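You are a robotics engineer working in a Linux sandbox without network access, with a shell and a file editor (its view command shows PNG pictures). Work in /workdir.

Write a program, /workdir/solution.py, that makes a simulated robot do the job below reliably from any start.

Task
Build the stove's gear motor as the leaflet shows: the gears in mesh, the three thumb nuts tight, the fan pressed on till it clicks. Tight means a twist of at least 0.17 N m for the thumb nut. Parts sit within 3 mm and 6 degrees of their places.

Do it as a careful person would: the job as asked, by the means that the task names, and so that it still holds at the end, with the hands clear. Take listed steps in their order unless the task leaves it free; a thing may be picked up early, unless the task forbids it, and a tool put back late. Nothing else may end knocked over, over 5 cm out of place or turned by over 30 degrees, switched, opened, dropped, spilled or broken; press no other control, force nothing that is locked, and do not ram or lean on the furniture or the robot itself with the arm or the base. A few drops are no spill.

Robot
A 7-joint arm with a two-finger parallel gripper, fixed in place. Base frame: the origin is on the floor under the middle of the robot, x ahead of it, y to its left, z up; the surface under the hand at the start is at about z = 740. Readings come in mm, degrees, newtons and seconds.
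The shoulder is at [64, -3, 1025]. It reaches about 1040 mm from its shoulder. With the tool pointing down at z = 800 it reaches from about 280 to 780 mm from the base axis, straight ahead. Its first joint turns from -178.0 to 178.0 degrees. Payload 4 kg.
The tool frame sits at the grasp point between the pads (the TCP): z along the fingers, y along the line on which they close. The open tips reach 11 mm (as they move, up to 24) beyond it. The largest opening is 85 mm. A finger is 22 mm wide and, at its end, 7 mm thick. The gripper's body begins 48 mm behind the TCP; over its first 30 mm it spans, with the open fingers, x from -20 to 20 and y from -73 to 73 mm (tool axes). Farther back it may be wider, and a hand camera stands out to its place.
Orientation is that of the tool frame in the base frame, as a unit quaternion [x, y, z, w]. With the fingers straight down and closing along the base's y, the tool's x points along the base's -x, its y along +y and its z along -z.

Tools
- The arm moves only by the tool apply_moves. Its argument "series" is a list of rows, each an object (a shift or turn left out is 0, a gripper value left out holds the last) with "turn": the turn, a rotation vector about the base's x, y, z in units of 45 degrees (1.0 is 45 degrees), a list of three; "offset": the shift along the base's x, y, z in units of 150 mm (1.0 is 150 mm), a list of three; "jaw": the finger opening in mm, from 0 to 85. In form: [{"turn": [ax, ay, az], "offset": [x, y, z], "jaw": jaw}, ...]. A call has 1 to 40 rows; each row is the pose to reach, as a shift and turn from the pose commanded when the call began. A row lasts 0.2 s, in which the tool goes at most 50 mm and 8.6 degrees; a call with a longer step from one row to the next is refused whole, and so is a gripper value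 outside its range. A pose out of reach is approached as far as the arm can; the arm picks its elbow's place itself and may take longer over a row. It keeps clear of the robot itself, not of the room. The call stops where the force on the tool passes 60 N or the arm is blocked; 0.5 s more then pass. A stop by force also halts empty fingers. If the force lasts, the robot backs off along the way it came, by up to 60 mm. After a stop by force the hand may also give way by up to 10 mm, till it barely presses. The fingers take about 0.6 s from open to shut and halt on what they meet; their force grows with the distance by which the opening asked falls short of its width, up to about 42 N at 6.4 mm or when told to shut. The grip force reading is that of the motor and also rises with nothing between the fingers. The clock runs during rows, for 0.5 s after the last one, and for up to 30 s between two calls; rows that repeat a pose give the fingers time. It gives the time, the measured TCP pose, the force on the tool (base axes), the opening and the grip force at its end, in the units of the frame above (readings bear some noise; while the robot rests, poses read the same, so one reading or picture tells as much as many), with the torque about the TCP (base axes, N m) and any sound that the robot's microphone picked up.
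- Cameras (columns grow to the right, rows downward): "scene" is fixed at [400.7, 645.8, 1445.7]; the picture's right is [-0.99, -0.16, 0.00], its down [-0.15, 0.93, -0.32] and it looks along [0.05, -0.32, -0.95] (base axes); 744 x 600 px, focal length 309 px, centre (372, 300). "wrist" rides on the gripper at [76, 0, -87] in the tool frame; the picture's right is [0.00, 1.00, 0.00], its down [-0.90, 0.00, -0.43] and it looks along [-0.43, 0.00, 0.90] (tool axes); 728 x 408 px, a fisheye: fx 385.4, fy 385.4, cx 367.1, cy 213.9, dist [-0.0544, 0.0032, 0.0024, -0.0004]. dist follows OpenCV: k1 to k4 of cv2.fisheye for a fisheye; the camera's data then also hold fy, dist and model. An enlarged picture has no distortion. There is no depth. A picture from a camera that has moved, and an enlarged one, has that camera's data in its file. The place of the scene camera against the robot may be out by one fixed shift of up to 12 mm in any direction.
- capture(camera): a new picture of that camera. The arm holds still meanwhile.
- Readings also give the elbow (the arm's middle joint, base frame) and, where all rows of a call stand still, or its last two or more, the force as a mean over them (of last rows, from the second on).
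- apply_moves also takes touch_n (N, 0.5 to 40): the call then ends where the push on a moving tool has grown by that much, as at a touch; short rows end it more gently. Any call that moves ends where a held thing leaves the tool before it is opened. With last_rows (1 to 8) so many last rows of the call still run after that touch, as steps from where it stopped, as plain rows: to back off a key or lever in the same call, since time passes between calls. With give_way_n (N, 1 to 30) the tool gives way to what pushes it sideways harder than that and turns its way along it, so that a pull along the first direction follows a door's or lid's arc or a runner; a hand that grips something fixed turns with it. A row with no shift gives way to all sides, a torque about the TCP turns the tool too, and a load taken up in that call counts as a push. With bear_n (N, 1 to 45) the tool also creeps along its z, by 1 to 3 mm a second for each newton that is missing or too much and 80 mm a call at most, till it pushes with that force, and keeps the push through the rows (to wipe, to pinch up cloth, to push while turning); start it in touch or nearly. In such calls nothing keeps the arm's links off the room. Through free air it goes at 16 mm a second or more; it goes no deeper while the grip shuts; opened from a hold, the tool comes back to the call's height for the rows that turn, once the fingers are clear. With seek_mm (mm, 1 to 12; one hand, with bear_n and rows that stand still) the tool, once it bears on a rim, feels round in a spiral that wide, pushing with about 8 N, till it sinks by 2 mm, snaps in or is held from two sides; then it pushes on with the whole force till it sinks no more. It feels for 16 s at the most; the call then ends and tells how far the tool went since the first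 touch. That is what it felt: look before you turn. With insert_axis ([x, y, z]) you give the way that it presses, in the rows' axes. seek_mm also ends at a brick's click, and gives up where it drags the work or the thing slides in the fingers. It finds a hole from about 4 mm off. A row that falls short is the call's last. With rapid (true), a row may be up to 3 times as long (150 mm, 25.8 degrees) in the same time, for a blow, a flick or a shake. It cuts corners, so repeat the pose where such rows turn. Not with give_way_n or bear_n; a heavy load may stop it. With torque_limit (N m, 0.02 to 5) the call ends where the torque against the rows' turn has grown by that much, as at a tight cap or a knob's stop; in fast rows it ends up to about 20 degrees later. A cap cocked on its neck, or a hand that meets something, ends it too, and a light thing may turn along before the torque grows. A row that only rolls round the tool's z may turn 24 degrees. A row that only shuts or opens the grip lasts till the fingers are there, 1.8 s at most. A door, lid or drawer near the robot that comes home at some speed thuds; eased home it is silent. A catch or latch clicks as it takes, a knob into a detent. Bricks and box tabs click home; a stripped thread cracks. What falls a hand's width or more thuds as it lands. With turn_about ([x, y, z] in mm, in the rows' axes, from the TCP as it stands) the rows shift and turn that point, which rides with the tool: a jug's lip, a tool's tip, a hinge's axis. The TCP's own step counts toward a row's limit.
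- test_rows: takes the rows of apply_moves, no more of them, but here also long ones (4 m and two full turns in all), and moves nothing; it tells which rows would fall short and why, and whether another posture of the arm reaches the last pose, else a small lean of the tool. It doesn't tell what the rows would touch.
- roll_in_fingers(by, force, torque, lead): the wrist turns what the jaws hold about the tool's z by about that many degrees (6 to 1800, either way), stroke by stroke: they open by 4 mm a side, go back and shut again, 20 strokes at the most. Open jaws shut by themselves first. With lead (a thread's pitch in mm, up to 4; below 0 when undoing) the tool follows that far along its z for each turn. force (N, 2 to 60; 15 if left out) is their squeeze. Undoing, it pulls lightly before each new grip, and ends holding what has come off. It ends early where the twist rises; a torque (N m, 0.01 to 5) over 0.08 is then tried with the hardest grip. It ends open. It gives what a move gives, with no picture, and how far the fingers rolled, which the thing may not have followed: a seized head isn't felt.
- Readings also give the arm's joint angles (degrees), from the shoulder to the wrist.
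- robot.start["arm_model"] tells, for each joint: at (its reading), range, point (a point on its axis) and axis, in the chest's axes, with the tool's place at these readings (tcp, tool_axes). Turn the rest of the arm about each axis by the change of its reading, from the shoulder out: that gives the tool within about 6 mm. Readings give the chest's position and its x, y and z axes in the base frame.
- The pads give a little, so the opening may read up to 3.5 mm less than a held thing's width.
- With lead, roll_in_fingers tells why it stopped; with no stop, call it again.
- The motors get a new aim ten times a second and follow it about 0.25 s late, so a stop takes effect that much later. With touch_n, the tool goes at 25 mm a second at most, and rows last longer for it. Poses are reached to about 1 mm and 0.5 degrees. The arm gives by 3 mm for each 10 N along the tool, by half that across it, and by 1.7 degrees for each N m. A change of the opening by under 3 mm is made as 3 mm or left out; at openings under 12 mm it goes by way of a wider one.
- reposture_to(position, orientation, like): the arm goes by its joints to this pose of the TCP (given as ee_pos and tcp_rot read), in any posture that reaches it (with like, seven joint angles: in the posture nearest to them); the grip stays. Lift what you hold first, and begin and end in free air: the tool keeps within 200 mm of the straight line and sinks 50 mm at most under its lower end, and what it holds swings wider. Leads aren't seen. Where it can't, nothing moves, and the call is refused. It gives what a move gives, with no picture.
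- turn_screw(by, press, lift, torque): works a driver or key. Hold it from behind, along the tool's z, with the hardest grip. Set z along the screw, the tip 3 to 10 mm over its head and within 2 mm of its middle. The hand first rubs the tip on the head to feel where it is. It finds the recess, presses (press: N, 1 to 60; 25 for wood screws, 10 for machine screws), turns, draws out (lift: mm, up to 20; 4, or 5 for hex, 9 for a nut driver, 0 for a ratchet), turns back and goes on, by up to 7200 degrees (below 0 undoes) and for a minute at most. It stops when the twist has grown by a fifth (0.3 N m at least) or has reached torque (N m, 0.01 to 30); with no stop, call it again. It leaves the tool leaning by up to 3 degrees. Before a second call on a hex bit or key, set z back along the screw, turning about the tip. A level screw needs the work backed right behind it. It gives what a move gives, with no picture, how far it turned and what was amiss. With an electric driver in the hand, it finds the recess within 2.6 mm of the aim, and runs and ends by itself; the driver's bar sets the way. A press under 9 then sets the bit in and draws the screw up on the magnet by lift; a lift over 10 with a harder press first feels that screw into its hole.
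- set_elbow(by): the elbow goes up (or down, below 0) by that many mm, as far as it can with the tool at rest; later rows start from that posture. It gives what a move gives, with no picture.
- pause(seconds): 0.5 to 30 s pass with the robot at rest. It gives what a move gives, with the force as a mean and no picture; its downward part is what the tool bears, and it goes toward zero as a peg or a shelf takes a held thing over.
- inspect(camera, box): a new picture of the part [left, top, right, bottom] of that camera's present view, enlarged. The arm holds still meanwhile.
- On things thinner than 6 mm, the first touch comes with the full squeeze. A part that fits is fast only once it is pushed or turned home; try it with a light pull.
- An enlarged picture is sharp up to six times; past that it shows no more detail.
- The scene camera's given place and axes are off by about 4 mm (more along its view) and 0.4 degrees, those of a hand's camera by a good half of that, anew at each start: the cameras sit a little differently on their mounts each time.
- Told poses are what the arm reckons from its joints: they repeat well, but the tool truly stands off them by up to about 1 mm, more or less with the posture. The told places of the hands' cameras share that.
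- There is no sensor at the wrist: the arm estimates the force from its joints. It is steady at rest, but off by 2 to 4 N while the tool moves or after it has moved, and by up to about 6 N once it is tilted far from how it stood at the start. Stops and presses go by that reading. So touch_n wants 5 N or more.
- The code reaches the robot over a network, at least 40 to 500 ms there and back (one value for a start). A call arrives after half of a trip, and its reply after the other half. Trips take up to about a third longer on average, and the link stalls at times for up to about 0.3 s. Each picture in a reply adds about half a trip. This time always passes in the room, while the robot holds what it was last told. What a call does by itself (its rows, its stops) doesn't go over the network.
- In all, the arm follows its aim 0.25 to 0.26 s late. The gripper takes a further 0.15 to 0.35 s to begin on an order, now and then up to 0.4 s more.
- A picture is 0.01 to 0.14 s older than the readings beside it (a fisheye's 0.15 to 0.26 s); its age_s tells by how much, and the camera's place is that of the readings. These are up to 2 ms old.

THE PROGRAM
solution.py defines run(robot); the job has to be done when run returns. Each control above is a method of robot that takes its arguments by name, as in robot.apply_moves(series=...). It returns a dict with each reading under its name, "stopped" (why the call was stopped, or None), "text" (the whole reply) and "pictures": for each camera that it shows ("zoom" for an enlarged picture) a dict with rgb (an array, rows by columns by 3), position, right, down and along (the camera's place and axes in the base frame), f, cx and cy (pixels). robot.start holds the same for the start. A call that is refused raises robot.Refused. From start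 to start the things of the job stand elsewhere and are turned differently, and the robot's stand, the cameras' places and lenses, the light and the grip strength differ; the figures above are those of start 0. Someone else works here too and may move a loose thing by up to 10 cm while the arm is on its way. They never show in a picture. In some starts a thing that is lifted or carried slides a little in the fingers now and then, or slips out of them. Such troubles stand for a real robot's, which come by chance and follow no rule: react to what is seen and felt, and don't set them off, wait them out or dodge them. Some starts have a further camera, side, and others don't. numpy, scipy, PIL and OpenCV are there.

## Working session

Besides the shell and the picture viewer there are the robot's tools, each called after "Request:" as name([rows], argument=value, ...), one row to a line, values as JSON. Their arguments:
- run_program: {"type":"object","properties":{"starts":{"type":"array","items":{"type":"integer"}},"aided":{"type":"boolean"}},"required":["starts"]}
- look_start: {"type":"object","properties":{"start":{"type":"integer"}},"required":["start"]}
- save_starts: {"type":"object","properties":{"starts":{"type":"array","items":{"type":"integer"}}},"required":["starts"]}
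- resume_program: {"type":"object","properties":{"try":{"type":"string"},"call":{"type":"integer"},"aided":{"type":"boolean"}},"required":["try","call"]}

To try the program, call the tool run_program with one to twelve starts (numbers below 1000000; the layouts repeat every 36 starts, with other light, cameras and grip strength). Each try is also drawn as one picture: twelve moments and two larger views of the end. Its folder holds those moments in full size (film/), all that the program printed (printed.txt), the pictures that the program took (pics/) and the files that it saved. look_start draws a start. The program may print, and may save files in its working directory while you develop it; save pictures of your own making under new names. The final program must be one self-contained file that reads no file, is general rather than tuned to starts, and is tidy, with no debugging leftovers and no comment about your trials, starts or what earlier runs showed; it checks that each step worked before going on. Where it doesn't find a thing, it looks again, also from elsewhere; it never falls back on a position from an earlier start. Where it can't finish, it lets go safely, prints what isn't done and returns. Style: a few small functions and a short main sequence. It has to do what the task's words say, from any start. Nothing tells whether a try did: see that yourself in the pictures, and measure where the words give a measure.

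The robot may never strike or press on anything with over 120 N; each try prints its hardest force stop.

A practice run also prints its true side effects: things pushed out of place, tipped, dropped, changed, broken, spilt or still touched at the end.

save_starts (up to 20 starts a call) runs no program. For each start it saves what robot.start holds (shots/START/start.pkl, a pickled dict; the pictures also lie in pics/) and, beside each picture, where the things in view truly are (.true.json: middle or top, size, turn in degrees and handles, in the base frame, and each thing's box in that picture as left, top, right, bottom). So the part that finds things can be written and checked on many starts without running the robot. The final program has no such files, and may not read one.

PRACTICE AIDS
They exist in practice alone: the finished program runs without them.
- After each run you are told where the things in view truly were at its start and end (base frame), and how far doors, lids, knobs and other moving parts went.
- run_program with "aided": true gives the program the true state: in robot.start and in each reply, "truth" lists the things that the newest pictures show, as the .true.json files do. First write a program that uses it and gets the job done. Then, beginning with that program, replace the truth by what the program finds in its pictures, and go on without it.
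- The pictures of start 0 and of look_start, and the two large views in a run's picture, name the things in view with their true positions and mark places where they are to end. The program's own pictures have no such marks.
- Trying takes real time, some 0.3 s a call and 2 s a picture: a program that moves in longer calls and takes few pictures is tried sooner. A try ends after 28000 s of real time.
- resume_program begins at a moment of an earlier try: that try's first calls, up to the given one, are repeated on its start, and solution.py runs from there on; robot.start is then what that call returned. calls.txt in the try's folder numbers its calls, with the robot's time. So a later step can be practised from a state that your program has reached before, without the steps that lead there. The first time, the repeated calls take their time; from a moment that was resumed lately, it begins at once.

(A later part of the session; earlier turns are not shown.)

```bash
cd /workdir; cat src/40_view.py src/50_spot.py
```

```text
# ---------------------------------------------------------------- pictures and edge fitting

@functools.lru_cache(20)
def blurred(view, level):
    return cv2.GaussianBlur(np.sqrt((view.rgb + np.float32(8)) / 263), (0, 0), 0.8 * 2 ** (level / 2))


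class View:
    """An undistorted picture, the place of its camera and the things (shape, pose) known to be in the way."""

    def __init__(self, picture, mount=np.eye(4), screens=()):
        axes = np.column_stack([picture[name] for name in ("right", "down", "along")])
        self.told = frame(Rotation.from_matrix(axes).as_matrix(), picture["position"])
        self.pose = self.told @ mount
        self.f, self.centre = picture["f"], np.array([picture["cx"], picture["cy"]]) - 0.5
        self.rgb, self.screens, self.original = np.ascontiguousarray(picture["rgb"]), list(screens), self

    @property
    def eye(self):
        return self.pose[:3, 3]

    @property
    def middle(self):
        """The direction in which the picture's middle lies."""
        return unit(self.pose[:3, :3] @ [*(np.array(self.rgb.shape[1::-1]) / 2 - self.centre), self.f])

    def behind(self, things):
        """The same view with further things in the way."""
        view = copy.copy(self)
        view.screens = self.screens + list(things)
        return view

    def project(self, points):
        local = (points - self.eye) @ self.pose[:3, :3]
        return self.centre + self.f * local[..., :2] / np.maximum(local[..., 2:], 1)

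    def scale(self, point):
        """Pixels to the millimetre at that point."""
        return self.f / max((point - self.eye) @ self.pose[:3, 2], 1)

    def shows(self, points, margin=3):
        uv = self.project(points)
        seen = ((uv > margin) & (uv < np.array(self.rgb.shape[1::-1]) - margin)).all(-1)
        for shape, pose in self.screens:
            back = inverse(pose)
            seen[seen] = ~shape.hides(carry(back, points[seen]), carry(back, self.eye), 0.3)
        return seen

    def tones(self, blur):
        return blurred(self.original, max(0, round(2 * np.log2(blur / 0.8))))

    def outline(self, shape, pose, every=1):
        """The shape's edge points that show (in its own frame), their pixels and their normals."""
        points, tangents = shape.edges(carry(inverse(pose), self.eye), every)
        seen = self.shows(carry(pose, points))
        points, tangents = points[seen], tangents[seen]
        uv = self.project(carry(pose, points))
        along = unit(self.project(carry(pose, points + 0.1 * tangents)) - uv)
        return points, uv, along[:, ::-1] * (1, -1)

    def snap(self, uv, normals, reach):
        """How far along each normal (pixels, within reach) the picture's edge lies, and how clear it is (0 to 1)."""
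        if not len(uv):
            return np.zeros(0), np.zeros(0)
        step, ticks = max(0.5, reach / 8), np.arange(-10, 11)
        span = max(step, 1.0)
        grid = (uv[:, None, None] + normals[:, None, None] * (ticks * step)[:, None, None]
                + (normals[:, ::-1] * (1, -1))[:, None, None] * np.array([-1.5, 0, 1.5])[:, None] * span)
        taps = cv2.remap(self.tones(0.8 * span), grid.reshape(len(uv), -1, 2).astype(np.float32), None,
                         cv2.INTER_LINEAR, borderMode=cv2.BORDER_REPLICATE)
        profile = taps.reshape(len(uv), len(ticks), 3, 3).mean(2)
        slope = np.linalg.norm(profile[:, 2:] - profile[:, :-2], axis=2) * span / step
        before, peak, after = slope[:, :-2], slope[:, 1:-1], slope[:, 2:]
        clear = peak ** 2 / (peak ** 2 + 0.05 ** 2) * ((peak >= before) & (peak > after))
        best = (clear * peak ** 0.25 * np.exp(-0.5 * (ticks[2:-2] * step / (0.7 * reach)) ** 2)).argmax(1)
        before, peak, after, clear = (a[np.arange(len(uv)), best] for a in (before, peak, after, clear))
        between = 0.5 * (after - before) / np.maximum(2 * peak - before - after, 1e-6)
        return (ticks[2:-2][best] + between.clip(-0.5, 0.5)) * step, clear


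def adjust(pairs, place, spread, reaches, x=None):
    """The parameters x that lay each (view, shape) of pairs, at the poses place(x), on its picture's edges.

    spread tells how far each parameter may be from zero; reaches, how far (mm) to look for edges in each round.
    """
    spread = np.asarray(spread, float)
    x = np.zeros(len(spread)) if x is None else x
    for reach in reaches:
        found = []
        for (view, shape), pose in zip(pairs, place(x)):
            points, uv, normals = view.outline(shape, pose, 1 if reach < 1.5 else 2)
            scale = view.scale(pose[:3, 3])
            off, clear = view.snap(uv, normals, max(reach * scale, 1.5))
            found.append((view, points, normals / scale, ((uv * normals).sum(1) + off) / scale, clear))

        def misses(x):
            return np.concatenate([(view.project(carry(pose, points)) * normals).sum(1) - aim
                                   for (view, points, normals, aim, _), pose in zip(found, place(x))])

        miss, clear = misses(x), np.concatenate([f[4] for f in found])
        slopes = np.column_stack([(misses(x + d) - miss) / 0.01 for d in 0.01 * np.eye(len(x))])
        change = np.zeros(len(x))
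        for width in (0.6 * reach, 0.35 * reach, 0.25 * reach):
            weight = clear / (1 + ((miss + slopes @ change) / width) ** 2) ** 2 / (0.4 + 0.5 * reach) ** 2
            change = -np.linalg.solve(slopes.T * weight @ slopes + np.diag(spread ** -2.0),
                                      slopes.T * weight @ miss + x / spread ** 2)
        x = x + change
    return x


def narrowing(reach):
    return np.geomspace(reach, 0.5, 2 + int(3 * np.log(2 * reach)))


def borne_out(view, shape, pose):
    """How surely (0 to 1) the picture has an edge at each of the shape's edge points, and at those that run the worst way."""
    _, uv, normals = view.outline(shape, pose)
    slack = max(0.45 * view.scale(pose[:3, 3]), 1.0)
    off, clear = view.snap(uv, normals, 2.5 * slack)
    marks = clear * np.exp(-0.5 * (off / slack) ** 4)
    return marks, linalg.eigvalsh(normals.T * marks @ normals, normals.T @ normals + np.eye(2))[0]


class Fit:
    """The pose, shifted and turned along the axes of the frame about, at which the shape fits the pictures best.

    share is the part of its edges that they bear out, crosswise that of those running the worst way;
    weight grows with the share and with the number of edges.
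    Each picture may be off by a little; with lead, the first is taken as it is.
    """

    def __init__(self, views, shape, pose, about, spread, reaches=(3, 2, 1.5, 1, 0.7, 0.5), lead=False):
        if not views:
            raise Trouble("there is no picture to go by")
        plays = [1e-3] + [1.0] * (len(views) - 1) if lead or len(views) == 1 else [0.5] * len(views)

        def place(x):
            self.pose = nudged(about, x) @ inverse(about) @ pose
            return [moved(self.pose, view.pose[:3, :2] @ off) for view, off in zip(views, x[6:].reshape(-1, 2))]

        x = adjust([(view, shape) for view in views], place, [*spread, *np.repeat(plays, 2)], reaches)
        marks, worst = zip(*(borne_out(view, shape, seen) for view, seen in zip(views, place(x))))
        self.shares, self.crosswise, marks = [m.sum() / (len(m) + 5) for m in marks], np.mean(worst), np.concatenate(marks)
        self.share = marks.sum() / (len(marks) + 10)
        self.weight = (self.share - 0.25) * np.sqrt(len(marks) / len(views))


def tinted(rgb, tint):
    return tint(*np.moveaxis(rgb.astype(np.float32), -1, 0)).astype(np.float32)


def facing(view, point, mm, half):
    """The view as a camera would have it that looks straight at the point, with mm to the pixel, 2 * half across."""
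    rot = (swing(view.pose[:3, 2], point - view.eye) @ view.pose)[:3, :3]
    f = np.linalg.norm(point - view.eye) / mm
    source = np.array([[view.f, 0, view.centre[0]], [0, view.f, view.centre[1]], [0, 0, 1]])
    warp = source @ view.pose[:3, :3].T @ rot @ np.linalg.inv([[f, 0, half], [0, f, half], [0, 0, 1]])
    smooth = cv2.GaussianBlur(view.rgb, (0, 0), max(0.3, 0.4 * mm * view.scale(point)))
    rgb = cv2.warpPerspective(smooth, warp, (2 * half, 2 * half), flags=cv2.INTER_LINEAR | cv2.WARP_INVERSE_MAP,
                              borderMode=cv2.BORDER_REPLICATE)
    return View(dict(right=rot[:, 0], down=rot[:, 1], along=rot[:, 2], position=view.eye, f=f,
                     cx=half + 0.5, cy=half + 0.5, rgb=rgb))


def edge_layers(view):
    """How clear an edge there is in each of eight directions, at half the picture's size."""
    dx, dy = (cv2.Sobel(view.tones(0.8), -1, *order) / 4 for order in ((1, 0), (0, 1)))
    cross, odd = 2 * (dx * dy).sum(2), (dx * dx - dy * dy).sum(2)
    power, direction = np.hypot(cross, odd), np.arctan2(cross, odd)
    clear = power / (power + 0.06 ** 2)
    layers = np.array([cv2.GaussianBlur(cv2.dilate(clear * np.cos(direction - k * np.pi / 4).clip(0) ** 2, np.ones((3, 3))),
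                                        (0, 0), 1.3)[::2, ::2] for k in range(8)], np.float32)
    return layers - 0.6 * layers.mean(0)


def search(views, kind, around, radius, attitudes, highest):
    """The likeliest rough poses, upright and not, of a thing of that kind in one of the attitudes.

    Its middle is within radius of the point, and its foot at most highest above the table.
    """
    cell, around = max(kind.size / 36, highest / 100), np.r_[around[:2], TABLE + highest / 2 + 3]
    slide, margin = int((radius + 12 + highest / 2) / cell), int(0.62 * kind.size / cell) + 2
    across = np.arange(-radius, radius + 0.1, cell)
    heights = np.arange(TABLE, TABLE + highest + 4 + kind.size / 2, 1.5 * cell)
    spots = np.stack(np.meshgrid(heights, around[0] + across, around[1] + across, indexing="ij"), -1)[..., [1, 2, 0]]
    patches = []
    for view in views:
        patch = facing(view, around, cell / 2, 2 * (slide + margin))
        layers = np.concatenate([edge_layers(patch), tinted(patch.rgb, kind.tint)[None, ::2, ::2]])
        cells = np.rint((patch.project(spots) - patch.centre) / 2 + slide).astype(int).clip(0, 2 * slide - 1)
        patches.append((patch, sliding_window_view(layers, (2 * slide, 2 * slide), (1, 2)), cells[..., 1] * 2 * slide + cells[..., 0]))
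    found = []
    for attitude in attitudes:
        pose = shift(*around) @ attitude @ shift(*-kind.middle)
        feet = heights - around[2] + carry(pose, kind.shape.hull)[:, 2].min() - TABLE
        levels = np.flatnonzero((feet > -cell) & (feet < highest + cell))
        total = np.zeros((len(levels), len(across), len(across)), np.float32)
        for patch, windows, cells in patches:
            _, uv, normals = patch.outline(kind.sketch, pose)
            bins = np.rint(np.arctan2(normals[:, 1], normals[:, 0]) * 8 / np.pi).astype(int) % 8
            u, v = (np.rint(uv / 2).astype(int) - slide).clip(0, 2 * margin).T
            score = windows[bins, v, u].sum(0) / (len(uv) + 5)
            u, v = (np.rint(patch.project(carry(pose, kind.flesh)) / 2).astype(int) - slide).clip(0, 2 * margin).T
            total += (score + 0.4 * windows[8, v, u].mean(0)).ravel()[cells[levels]]
        level, i, j = np.unravel_index(total.argmax(), total.shape)
        found.append((total.max(), moved(pose, spots[levels[level], i, j] - around)))
    found.sort(key=lambda one: -one[0])
    best = {True: [], False: []}
    for score, pose in found:
        group = best[tilt(pose) < 20]
        if score > 0.75 * found[0][0] and len(group) < 2 and all(kind.apart(pose, other) > 3.5 * cell for other in group):
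            group.append(pose)
    return best[True] + best[False]

# ---------------------------------------------------------------- finding things

SURE = 0.58  # the share of a part's edges that the pictures bear out where there is no doubt of it


def lattice(xs, ys, step):
    return np.stack(np.meshgrid(np.arange(*xs, step), np.arange(*ys, step), [0.0], indexing="ij"), -1)[:, :, 0]


def laid_flat(view, image, grid):
    """The image's values at the grid's points; NaN where they don't show."""
    values = cv2.remap(image, view.project(grid).astype(np.float32), None, cv2.INTER_LINEAR)
    return np.where(view.shows(grid.reshape(-1, 3)).reshape(values.shape), values, np.nan)


def best_match(grid, plans, stamps, yaws):
    """The pose at which each stamp's points cover most of its plan, and the product of the shares."""
    axes = np.array([grid[1, 0] - grid[0, 0], grid[0, 1] - grid[0, 0]])
    best = 0, None
    for yaw in yaws:
        score = 1
        for plan, stamp in zip(plans, stamps):
            cells = np.rint(carry(turn(Z * yaw), stamp.reshape(-1, 3)) @ axes.T / (axes[0] @ axes[0])).astype(int)
            kernel = np.zeros([2 * abs(cells).max() + 1] * 2, np.float32)
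            np.add.at(kernel, tuple(cells.T + len(kernel) // 2), 1 / len(cells))
            score = score * cv2.filter2D(np.nan_to_num(plan), -1, kernel, borderType=cv2.BORDER_CONSTANT)
        if score.max() > best[0]:
            best = score.max(), shift(*grid.reshape(-1, 3)[score.argmax()]) @ turn(Z * yaw)
    return best


def spot_base(view):
    """How well the picture shows a green plate in a wooden frame, and roughly where, with the robot at its -y."""
    grid, block = lattice((-400, 1000), (-1000, 1000), 4) + Z * PLATE, lattice((-114, 115), (-70, 71), 4)
    inner = (abs(block) < (92, 54, 1)).all(2)
    smooth = cv2.GaussianBlur(view.rgb, (0, 0), 0.8)
    plans = [laid_flat(view, tinted(smooth, tint), grid) for tint in (green, wooden)]
    score, middle = best_match(grid, plans, [block[inner], block[~inner]], range(0, 180, 4))
    if middle is None:
        return 0, None
    return score, middle @ turn(Z * 180 * (carry(inverse(middle), SHOULDER)[1] > 0)) @ shift(-BASE_MIDDLE, 0, 0)


def base_as_seen(view, rough, yaws=(0,)):
    """The base's pose in one picture, from a pose up to 12 mm off."""
    middle = rough @ shift(BASE_MIDDLE, 0, 0)
    starts = [middle @ shift(*off) @ turn(Z * yaw) @ inverse(middle) @ rough
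              for off in lattice((-10, 11), (-10, 11), 5).reshape(-1, 3) for yaw in yaws]
    fits = (Fit([view], BASE, start, middle, (5, 5, 4, 0.02, 0.02, 2), narrowing(3.5)) for start in starts)
    return max(fits, key=lambda fit: fit.share).pose


def calibrate(views, rough):
    """The base's pose and the hand camera's true seat on its mount, from pictures taken all round the base."""
    def place(x):
        return [view.pose @ inverse(moved(nudged(view.told, x[6:12]), play)) @ nudged(base, x[:6])
                for view, play in zip(views, x[12:].reshape(-1, 3))]

    first = base_as_seen(views[0], rough, (-2, 2))
    base = shift(*first[:2, 3], PLATE) @ turn(Z * bearing(first[:3, 0]))
    plays = [(base - base_as_seen(view, base))[:3, 3] for view in views]
    spread = [8, 8, 0.1, 0.02, 0.02, 4, 2.5, 2.5, 2.5, 0.2, 0.2, 0.2] + [0.3] * (3 * len(views))
    x = adjust([(view, BASE) for view in views], place, spread, (1.5, 1.5, 1, 1, 0.7, 0.5, 0.5), np.r_[np.zeros(12), np.ravel(plays)])
    mount = nudged(np.eye(4), x[6:12])
    for view in views:
        view.pose = view.told @ mount
    return nudged(base, x[:6]), mount


def clutter(views, grid, known=()):
    """How thick the edges lie at the grid's points in every picture, leaving out those of the known (shape, pose)."""
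    plans = []
    for view in views:
        scale = view.scale(view.eye + view.middle * (view.eye[2] - TABLE) / -view.middle[2])
        power = sum((cv2.Sobel(view.tones(0.35 * scale), -1, *order) * 0.11 * max(scale, 2.3)) ** 2 for order in ((1, 0), (0, 1))).sum(2)
        told = np.zeros(power.shape, np.uint8)
        for shape, pose in known:
            rims = carry(pose, shape.hull)
            for u, v in view.project(rims[view.shows(rims)]).astype(int):
                cv2.circle(told, (u, v), int(3.5 * scale), 1, -1)
        plans.append(laid_flat(view, cv2.GaussianBlur(power / (power + 0.16 ** 2) * (1 - told), (0, 0), 4 * scale), grid))
    return np.where(np.isfinite(plans).sum(0) > 1, np.fmin.reduce(plans), 0).astype(np.float32)


def find_fixtures(views, base):
    """The two boards and the leaflet as (shape, pose), and how far the table's edge is in front of the base."""
    grid = carry(base, lattice((-560, 640), (-330, 330), 2))
    grid[..., 2] = BOARD
    busy = clutter(views, grid, [(BASE, base), (PLINTH, base)]).clip(0, 0.15) / 0.15
    yaws, found = bearing(base[:3, 0]) + np.arange(-30, 31, 2), []
    for board in (PEG_BOARD, PARTS_BOARD):
        _, pose = best_match(grid, [busy], [board.points[board.points[:, 2] == 0]], yaws)
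        showing = [view for view in views if view.shows(carry(pose, board.points)).mean() > 0.2]
        found.append((board, Fit(showing, board, pose, pose, (5, 5, 0.01, 0.01, 0.01, 3), (5, 4, 3, 2, 1.5, 1)).pose))
    print_area, before = lattice((-200, 201), (0, 25), 4), lattice((-230, 231), (-24, -7), 4)
    beside = lattice((-250, 251), (0, 25), 4)
    _, foot = best_match(grid, [busy, 1 - busy], [print_area, np.vstack([before.reshape(-1, 3), *[beside[abs(beside[..., 0]) > 222]] * 5])], yaws)
    found.append((LEAFLET, foot @ shift(0, 0, TABLE - BOARD) @ LEAFLET_LEAN))
    return found, 330 - 2 * np.median(busy[:, :80], 0).argmax()


def tint_share(views, kind, pose):
    shares = []
    for view in views:
        points = carry(pose, kind.flesh)
        u, v = view.project(points[view.shows(points)]).astype(int).T
        shares.extend(tinted(view.rgb[v, u], kind.tint))
    return sum(shares) / (len(shares) + 1)


def best_views(views, spot):
    showing = (view for view in views if view.shows(spot[None], 25)[0])
    return sorted(showing, key=lambda view: angle(spot - view.eye, view.middle))[:3]


def stood_up(kind, pose, level):
    """The pose set upright on that level, with its middle over the same spot."""
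    upright = swing(pose[:3, 2], Z) @ pose
    return moved(upright, np.r_[(carry(pose, kind.middle) - carry(upright, kind.middle))[:2], level - upright[2, 3]])


def polished(views, kind, rough):
    """The best fit that a rough pose leads to; one that stands on a level surface is favoured."""
    reaches, fits = narrowing(kind.size / 16 + 2.2), []
    for pose in kind.phases(rough):
        middle = carry(pose, kind.middle)
        fits.append(Fit(views, kind.shape, pose, shift(*middle), (10, 10, 10, 15, 15, 15), reaches))
        for level in LEVELS:
            if tilt(pose) < 33 and abs(middle[2] - kind.middle[2] - level) < 4 + kind.size / 9:
                upright = stood_up(kind, pose, level)
                fits.append(Fit(views, kind.shape, upright, upright, (10, 10, 0.01, 0.01, 0.01, 15), reaches))
                fits[-1].weight *= 1.08
    return max(fits, key=lambda fit: fit.weight)


def identify(bench, views, spot, thorough, highest=26):
    """The missing part that, at rest over the spot, accounts best for the pictures; or None."""
    views, parts = [view.behind(bench.parts()) for view in best_views(views, spot)], []
    patches = [facing(view, spot, 1, 20 + highest // 2).rgb for view in views]
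    for kind in dict.fromkeys(bench.missing()):
        if len(views) < 2 or max(tinted(patch, kind.tint).sum() for patch in patches) < 60:
            continue
        attitudes = kind.attitudes(180 if thorough or kind.period < 20 else 15 if kind is TOP else 30)
        for rough in search(views, kind, spot, max(kind.size / 2 + 8, highest / 3), attitudes, highest):
            fit = polished(views, kind, rough)
            if (fit.share > 0.47 and fit.crosswise > 0.3 and tint_share(views, kind, fit.pose) > 0.2
                    and clearance(kind.shape, fit.pose, bench.parts()) > -4 and -10 < clearance(kind.shape, fit.pose, bench.things()) < 4):
                parts.append(Part(kind, fit.pose, views, fit.share, fit.weight))
                parts[-1].fit = fit  #dev
    return max(parts, key=lambda part: part.weight, default=None)


def finds_on_table(bench, views, thorough):
    """What seems to lie at the places where the pictures have edges that nothing known accounts for."""
    if not bench.missing():
        return
    grid = bench.grid()
    busy = cv2.GaussianBlur(clutter(views, grid, bench.things()), (0, 0), 3) * bench.before_leaflet(grid)
    for _ in range(45):
        if not bench.missing() or busy.max() < 0.035:
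            break
        spot = grid.reshape(-1, 3)[busy.argmax()]
        busy[np.linalg.norm(grid - spot, axis=2) < 20] = 0
        part = identify(bench, views, spot, thorough)
        DEBUG(spot, part, thorough)  #dev
        if part:
            yield part
        if part and part.share > SURE:
            close = np.linalg.norm(grid - part.middle, axis=2) < part.kind.size / 2 + 30
            busy[close] *= part.kind.shape.distance(carry(inverse(part.pose), grid[close])) > 16


def finds_on_base(bench, views):
    spots = carry(bench.base, lattice((-50, 140), (-35, 40), 62)).reshape(-1, 3) + Z * 40
    return filter(None, (identify(bench, views, spot, True, 130) for spot in spots if bench.missing()))


def find_parts(bench, views):
    """Adds to the loose parts those of the missing ones that the pictures show: the clearest finds first."""
    rounds = [(finds_on_table(bench, views, False), SURE), (finds_on_table(bench, views, True), 0), (finds_on_base(bench, views), SURE)]
    for finds, least_share in rounds[len(bench.missing()) < 3:]:
        unclear = []
        for part in finds:
            (bench.loose if part.share > (0.65 if tilt(part.pose) < 12 else 0.75) else unclear).append(part)
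        for part in sorted(unclear, key=lambda part: -part.weight):
            if part.share > least_share and part.kind in bench.missing() and clearance(part.kind.shape, part.pose, bench.parts()) > -4:
                bench.loose.append(part)
```

```bash
cd /workdir; cat src/60_arm.py src/70_plan.py
```

```text
# ---------------------------------------------------------------- the arm

SHOULDER, UPPER_ARM, FOREARM, HAND = np.array([60.0, 0, 1025]), 420.8, 314.4, 309.5
REACH = 728
TOOL_DOWN = turn(X * 180)
CAMERA = shift(75.7, 0, -87) @ turn(Y * -25.5) @ turn(Z * 90)


def finger_tip(jaw):
    return np.sqrt(57 ** 2 - (jaw / 2 - 5.2) ** 2) - 32.4


def fingers(jaw):
    """Blocks round the two fingers at that opening, in the tool frame."""
    y, tip = jaw / 2, finger_tip(jaw)
    one = np.array([(-11, 11, y, y + 8, tip - 8, tip), (-11, 11, y, y + 13, tip - 40, tip - 8),
                    (-17, 17, y, y + 32, tip - 58, tip - 40), (-20, 20, y, 42 + y * 0.8, -118, tip - 56), (-20, 20, 0, y, -118, -48)])
    return np.vstack([one, one[:, [0, 1, 3, 2, 4, 5]] * (1, 1, -1, -1, 1, 1)])


@functools.lru_cache
def gripper(*jaws):
    """The hand, with its fingers at each of these openings, in the tool frame."""
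    fittings = [(-61, -35, -19, 19, -148, -102), (30, 103, -22, 22, -143, -90), (30, 84, -46, 46, -211, -173)]
    return Shape(blocks=np.vstack([*map(fingers, jaws), fittings]), rods=[(0, 0, 46, -350, -118)], pitch=6)


def posture(pose):
    """The joint angles, elbow up, that reach a pose with ease, or None."""
    z = pose[:3, 2]
    wrist = pose[:3, 3] - HAND * z - SHOULDER
    span = np.linalg.norm(wrist)
    if not 275 < span < REACH + 0.1 or np.hypot(*wrist[:2]) < 170:
        return None
    azimuth = bearing(wrist)
    bend = np.arccos((span ** 2 - UPPER_ARM ** 2 - FOREARM ** 2) / (2 * UPPER_ARM * FOREARM))
    lean = angle(wrist, Z) - np.degrees(np.arctan2(FOREARM * np.sin(bend), UPPER_ARM + FOREARM * np.cos(bend)))
    forearm = heading(azimuth, 90 - lean - np.degrees(bend))
    hinge = unit(np.cross(forearm, z))
    joints = np.array([azimuth, lean, 0, np.degrees(bend), angle_about(heading(azimuth + 90), hinge, -forearm),
                       angle(forearm, z), angle_about(hinge, -pose[:3, 1], -z)])
    return joints if 14 < joints[5] < 112 and abs(joints[4]) < 100 and abs(joints[6]) < 160 else None


def to_swept(pose, roll):
    """A pose as the wrist's bearing, radius and height, the tool's lean and its twist (the one nearest to roll)."""
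    wrist = pose[:3, 3] - HAND * pose[:3, 2] - SHOULDER
    local = turn(-Z * bearing(wrist)) @ pose
    lean = swing(-Z, local[:3, 2])
    twist = bearing((inverse(lean) @ local)[:3, 0])
    return np.array([bearing(wrist), np.hypot(*wrist[:2]), wrist[2], *turn_between(np.eye(4), lean)[:2],
                     roll + (twist - roll + 180) % 360 - 180])


def from_swept(s):
    radius = min(s[1], np.sqrt(REACH ** 2 - s[2] ** 2))
    pose = turn(Z * s[0]) @ turn((s[3], s[4], 0)) @ turn(Z * s[5]) @ TOOL_DOWN
    return moved(pose, SHOULDER + heading(s[0]) * radius + Z * s[2] + HAND * pose[:3, 2])


def between(a, b, share):
    pose = turn(turn_between(a, b) * share) @ a
    pose[:3, 3] = a[:3, 3] + share * (b[:3, 3] - a[:3, 3])
    return pose


def paced(path, mm, degrees):
    """Poses along the path, at most so far apart, that ease in and out."""
    cost = [max(np.linalg.norm(b[:3, 3] - a[:3, 3]) / mm, np.linalg.norm(turn_between(a, b)) / degrees) + 1e-6
            for a, b in zip(path, path[1:])]
    marks = np.r_[0, np.cumsum(cost)]
    steps = np.r_[0.3, 0.7, np.ones(int(max(0, np.ceil(marks[-1] - 2)))), 0.7, 0.3] if marks[-1] > 0.5 else np.ones(1)
    places = np.interp(np.cumsum(steps) / steps.sum() * marks[-1], marks, np.arange(len(path)))
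    return [between(path[i], path[i + 1], p - i) for p in places for i in [min(int(p), len(path) - 2)]]


class Arm:
    """The robot's controls in terms of poses, with the latest readings."""

    def __init__(self, robot):
        self.robot, self.reply, self.heard = robot, robot.start, []
        self.lens, self.mount = robot.start["pictures"]["wrist"], np.eye(4)

    @property
    def pose(self):
        return frame(Rotation.from_quat(self.reply["tcp_rot"]).as_matrix(), self.reply["ee_pos"])

    @property
    def jaw(self):
        return self.reply["grip_width"]

    @property
    def holds(self):
        return self.jaw > 3 and self.reply["grasp_force"] > 15

    def call(self, control, **arguments):
        try:
            self.reply = getattr(self.robot, control)(**arguments)
        except self.robot.Refused as refusal:
            raise Trouble(f"{control} was refused: {refusal}") from None
        self.heard += [sound for sound in ("snap", "click") if sound in self.reply["text"]]
        return self.reply

    def rows(self, poses, jaw=None, **options):
        """Goes through the poses, one to a row. Tells why it stopped early, if it did."""
        for first in range(0, len(poses), 40):
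            now = self.pose
            series = [{"offset": ((pose[:3, 3] - now[:3, 3]) / 150).tolist(), "turn": (turn_between(now, pose) / 45).tolist(),
                       **({} if jaw is None else {"jaw": float(np.clip(jaw, 0, 85))})} for pose in poses[first:first + 40]]
            if self.call("apply_moves", series=series, **options)["stopped"]:
                if "left the tool" in self.reply["stopped"]:
                    raise Trouble("a part slipped from the fingers")
                return self.reply["stopped"]
        return None

    def go(self, *path, mm=40, degrees=7.5, rest=3, **options):
        return self.rows(paced([self.pose, *path], mm, degrees) + [path[-1]] * rest, **options)

    def grip(self, jaw):
        self.rows([self.pose] * 4, jaw=jaw)

    def trim(self, goal, within=0.35):
        """Takes up the play in the joints."""
        for _ in range(4):
            if np.linalg.norm(goal[:3, 3] - self.pose[:3, 3]) < within:
                break
            self.rows([goal] * 3)

    def travel(self, goal, lift_needed, jaw=None, mm=40):
        """Up, round the shoulder and down to the goal; lift_needed(pose) tells how much too low a pose is."""
        joints = posture(goal)
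        if joints is None:
            raise Trouble("a pose is out of reach")
        start, end = to_swept(self.pose, self.reply["joint angles"][6]), to_swept(goal, joints[6])
        swept = np.linspace(start, end, 3 + int((abs(end - start) / (2, 20, 20, 6, 6, 12)).max()))
        for _ in range(2):
            lifts = [lift_needed(from_swept(s)) for s in swept]
            swept[:, 2] += ndimage.uniform_filter1d(ndimage.maximum_filter1d(lifts, 7), 3, output=float)
        up, down = ([from_swept(s) for s in np.linspace(*ends, 5)] for ends in ((start, swept[0]), (swept[-1], end)))
        over = [from_swept(s) for s in swept]
        stopped = (self.rows(paced(up, mm / 2, 7.5)) or self.rows(paced(over, mm, 7.5) + over[-1:] * 2, jaw)
                   or self.rows(paced(down, mm / 2, 7.5) + [goal] * 3, touch_n=16))
        if stopped or np.linalg.norm(self.pose[:3, 3] - goal[:3, 3]) > 8:
            log('   short by', self.pose[:3, 3] - goal[:3, 3], turn_between(self.pose, goal), 'joints', self.reply['joint angles'], 'planned', joints, 'F', self.reply['wrist_force'], tail(self))  #dev
            raise Trouble(f"the arm did not get there ({stopped})")

    def picture(self, point, half):
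        """An enlarged hand-camera picture of what lies within half (mm) of the point."""
        local = carry(inverse(self.pose @ CAMERA), point)
        slant = np.radians(angle(local, Z))
        centre = (self.lens["cx"], self.lens["cy"]) + self.lens["f"] * slant * (1 + self.lens["dist"][0] * slant ** 2) * unit(local[:2])
        size = np.array(self.lens["rgb"].shape[1::-1])
        radius = min(self.lens["f"] * np.arctan(half / np.linalg.norm(local)), size[1] / 2)
        centre = centre.clip(radius, size - radius)
        box = [int(v) for v in (*(centre - radius), *(centre + radius))]
        zoom = self.robot.inspect(camera="wrist", box=box)["pictures"]["zoom"]
        view = View({**zoom, "position": (self.pose @ CAMERA)[:3, 3]}, self.mount, [(Shape(blocks=fingers(self.jaw), pitch=50), self.pose)])
        view.tool = self.pose  #dev
        return view


def viewpoints(point, direction, distance):
    """Reachable tool poses from which the hand camera, that far away in that direction, has the point in clear view."""
    camera = moved(swing(Z, -direction), point + direction * distance)
    poses = (camera @ turn(Z * roll) @ turn(X * -9) @ inverse(CAMERA) for roll in range(0, 360, 10))
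    return [pose for pose in poses if posture(pose) is not None]

# ---------------------------------------------------------------- planning grips

SPARE = 8  # how much wider than a part the fingers open


class Grip:
    """A way to hold a part: the tool's pose in the part's frame and the width between the pads.

    The hand leans about the line on which the pads close, and is canted and set aside across it.
    Canted by 90 degrees, it takes the part by its ends.
    """

    def __init__(self, point, azimuth, width, depth, lean=0, cant=0, aside=0, cost=0):
        self.point, self.lean, self.cant, self.aside = np.array(point, float), lean, cant, aside
        self.axis, self.width = heading(azimuth + 90), width + abs(cant) % 90 / 10
        self.cost = cost + abs(lean) / 20 + 0.2 * (lean > 0) + abs(cant) / 5 + abs(aside) / 3
        self.tool = (shift(*point) @ turn(Z * azimuth) @ turn(Y * lean) @ turn(X * cant) @ TOOL_DOWN
                     @ shift(aside, 0, depth - finger_tip(width)))
        self.hand = gripper(self.width + 1, self.width + SPARE)


@functools.lru_cache
def grips(kind):
    """The grips that the part's own shape allows, the best first."""
    ways = [(0, 0), (0, -6), (0, 6)] + [(cant, 0) for cant in (-10, 10, -20, 20) if kind is BRIDGE]
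    found = [Grip(point, azimuth, width, depth, lean, cant, aside, 1.2 * rank + 0.5 * shallow)
             for rank, (point, azimuths, width, depths) in enumerate(HOLDS[kind]) for azimuth in azimuths
             for shallow, depth in enumerate(depths) for lean in np.arange(-180, 180, 7.5) for cant, aside in ways]
    found += [Grip(kind.middle, 0, np.ptp(kind.shape.hull[:, 2]), depth, cant=cant)
              for depth in (4, 0) for cant in (-90, 90) if kind in (BUSH, SLEEVE, NUT)]
    aloft = shift(0, 0, 2 * TABLE)
    return sorted((grip for grip in found if clearance(grip.hand, aloft @ grip.tool, [(kind.shape, aloft)]) > 0.2),
                  key=lambda grip: grip.cost)


def turnings(kind, pose, flips=False):
    """The poses of a part that are all one to the fingers and to its seat."""
    if kind.period >= 180:
        return [pose @ turn(Z * yaw) for yaw in range(0, 360, kind.period)]
    if tilt(pose) > 3:
        pose = pose @ turn(Z * bearing(pose[2, :3]))
    poses = [pose @ turn(Z * yaw) for yaw in range(0, 360, 15)]
    return poses + [kind.flipped(pose) for pose in poses if flips]


def within_reach(tool, rise):
    """Whether the arm reaches the pose, and can draw back or rise from it."""
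    return all(posture(moved(tool, way)) is not None for way in (0 * Z, Z * rise, -50 * tool[:3, 2]))


class Mover:
    """Plans for moving one part."""

    def __init__(self, bench, part):
        self.bench, self.part, self.things = bench, part, bench.things(part)
        sources = turnings(part.kind, part.pose, part.kind.flips)
        self.take = functools.cache(lambda grip: self.best_tool(grip, sources, 35, 1.0))

    def best_tool(self, grip, poses, rise, least_gap):
        """The cost and the tool pose of the easiest way to have that grip on the part at one of the poses."""
        options, best = [], (np.inf, None)
        for tool in (pose @ grip.tool for pose in poses):
            slope, sideways, far = 180 - tilt(tool), abs(tool[2, 1]), np.linalg.norm(tool[:3, 3] - self.part.middle)
            if slope < 72 and sideways < 0.55 and within_reach(tool, rise):
                options.append((slope / 40 + 3 * sideways + abs(posture(tool)[6]) / 200 + far / 300, tool))
        for cost, tool in sorted(options, key=lambda option: option[0]):
            if cost < best[0] and carry(tool, grip.hand.hull)[:, 2].min() > TABLE + least_gap:
                gap = clearance(grip.hand, tool, self.things)
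                if gap > least_gap:
                    best = min(best, (cost + max(0, 4 - gap) / 3, tool), key=lambda option: option[0])
        return best

    def plan(self, targets, rise):
        """The best grip, with the tool's poses at both ends, for taking the part to one of targets(grip); or None."""
        least, best = np.inf, None
        for grip in grips(self.part.kind):
            poses = grip.cost < least and targets(grip)
            if poses and grip.cost + self.take(grip)[0] < least:
                cost, end = self.best_tool(grip, poses, rise, 0.3)
                if grip.cost + self.take(grip)[0] + cost < least:
                    least, best = grip.cost + self.take(grip)[0] + cost, (grip, self.take(grip)[1], end)
        return best

    def to_seat(self, step):
        seats = turnings(step.kind, self.bench.base @ shift(*step.seat))
        return self.plan(lambda grip: seats if step.allows(grip) else [], step.drop + 20)

    def to_rest(self):
        """A plan for setting the part down in a free place: as nearly upright as the hand can get it, else as it lies."""
        kind, spots = self.part.kind, self.bench.free_spots(self.part)

        @functools.cache
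        def placed(rotvec, fall):
            centred = turn(rotvec) @ shift(*-kind.middle)
            standing = moved(centred, -Z * carry(centred, kind.shape.hull)[:, 2].min())
            poses = [shift(*spot) @ turn(Z * yaw) @ standing for spot in spots for yaw in range(0, 360, 30)]
            return [moved(pose, Z * fall) for pose in poses if clearance(kind.shape, moved(pose, Z * 4), self.things) > 3]

        def righted(left, fall):
            return lambda grip: left <= abs(grip.lean) < left + 70 and placed(tuple(grip.axis * -np.sign(grip.lean) * left), fall)

        def as_it_lies(grip):
            tool = self.take(grip)[1]
            return tool is not None and placed(tuple(turn_between(grip.tool, tool).round(3)), 0)

        tilts = np.arange(0, max(tilt(self.part.pose) - 25, 1), 15)
        ways = [righted(left, fall) for left in tilts for fall in (0, 3, 7)] + [as_it_lies]
        return next(filter(None, (self.plan(way, 60) for way in ways)), None)

    def slides(self):
        """The shifts that the part could be pushed by, those first that bring it into the open and within easy reach."""
        def drawback(by):
            end = self.part.middle + by
            room = min(shape.distance(carry(inverse(pose), [end + Z * 35]))[0] for shape, pose in self.things)
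            return max(np.linalg.norm((end - SHOULDER)[:2]), 700) - 2 * min(room, 80) - np.linalg.norm(by) / 10

        def free(by):
            return clearance(self.part.kind.shape, moved(self.part.pose, by + Z * 3), self.things) > 0

        lanes = [list(itertools.takewhile(free, np.outer(range(10, 80, 10), heading(azimuth)))) for azimuth in range(0, 360, 15)]
        return sorted((min(lane[1:], key=drawback) for lane in lanes if len(lane) > 1), key=drawback)

    def to_push(self):
        """The path, down behind the part and on, by which the shut fingertips can push it somewhere better; or None."""
        hand, hull = gripper(0), carry(self.part.pose, self.part.kind.shape.hull)
        leans = sorted(itertools.product(range(-60, 61, 20), repeat=2), key=np.linalg.norm)
        for by, lean, twist in itertools.product(self.slides(), leans, range(0, 360, 90)):
            tool, way = turn(Z * bearing(by)) @ turn((*lean, 0)) @ turn(Z * twist) @ TOOL_DOWN, unit(by)
            tips = carry(tool, hand.hull[hand.hull[:, 2] > finger_tip(0) - 9])
            tips += (offset := self.part.middle - tips.mean(0))
            tool = moved(tool, offset + way * ((hull @ way).min() - (tips @ way).max() - 3) + Z * (hull[:, 2].min() - tips[:, 2].min() + 3))
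            path = [tool @ shift(0, 0, -45), tool, moved(tool, by + 3 * way)]
            if (all(within_reach(pose, 35) for pose in path[1:]) and clearance(hand, path[2], self.things) > 1
                    and all(clearance(hand, pose, self.bench.things()) > 1 for pose in path[:2])):
                return path
        return None
```

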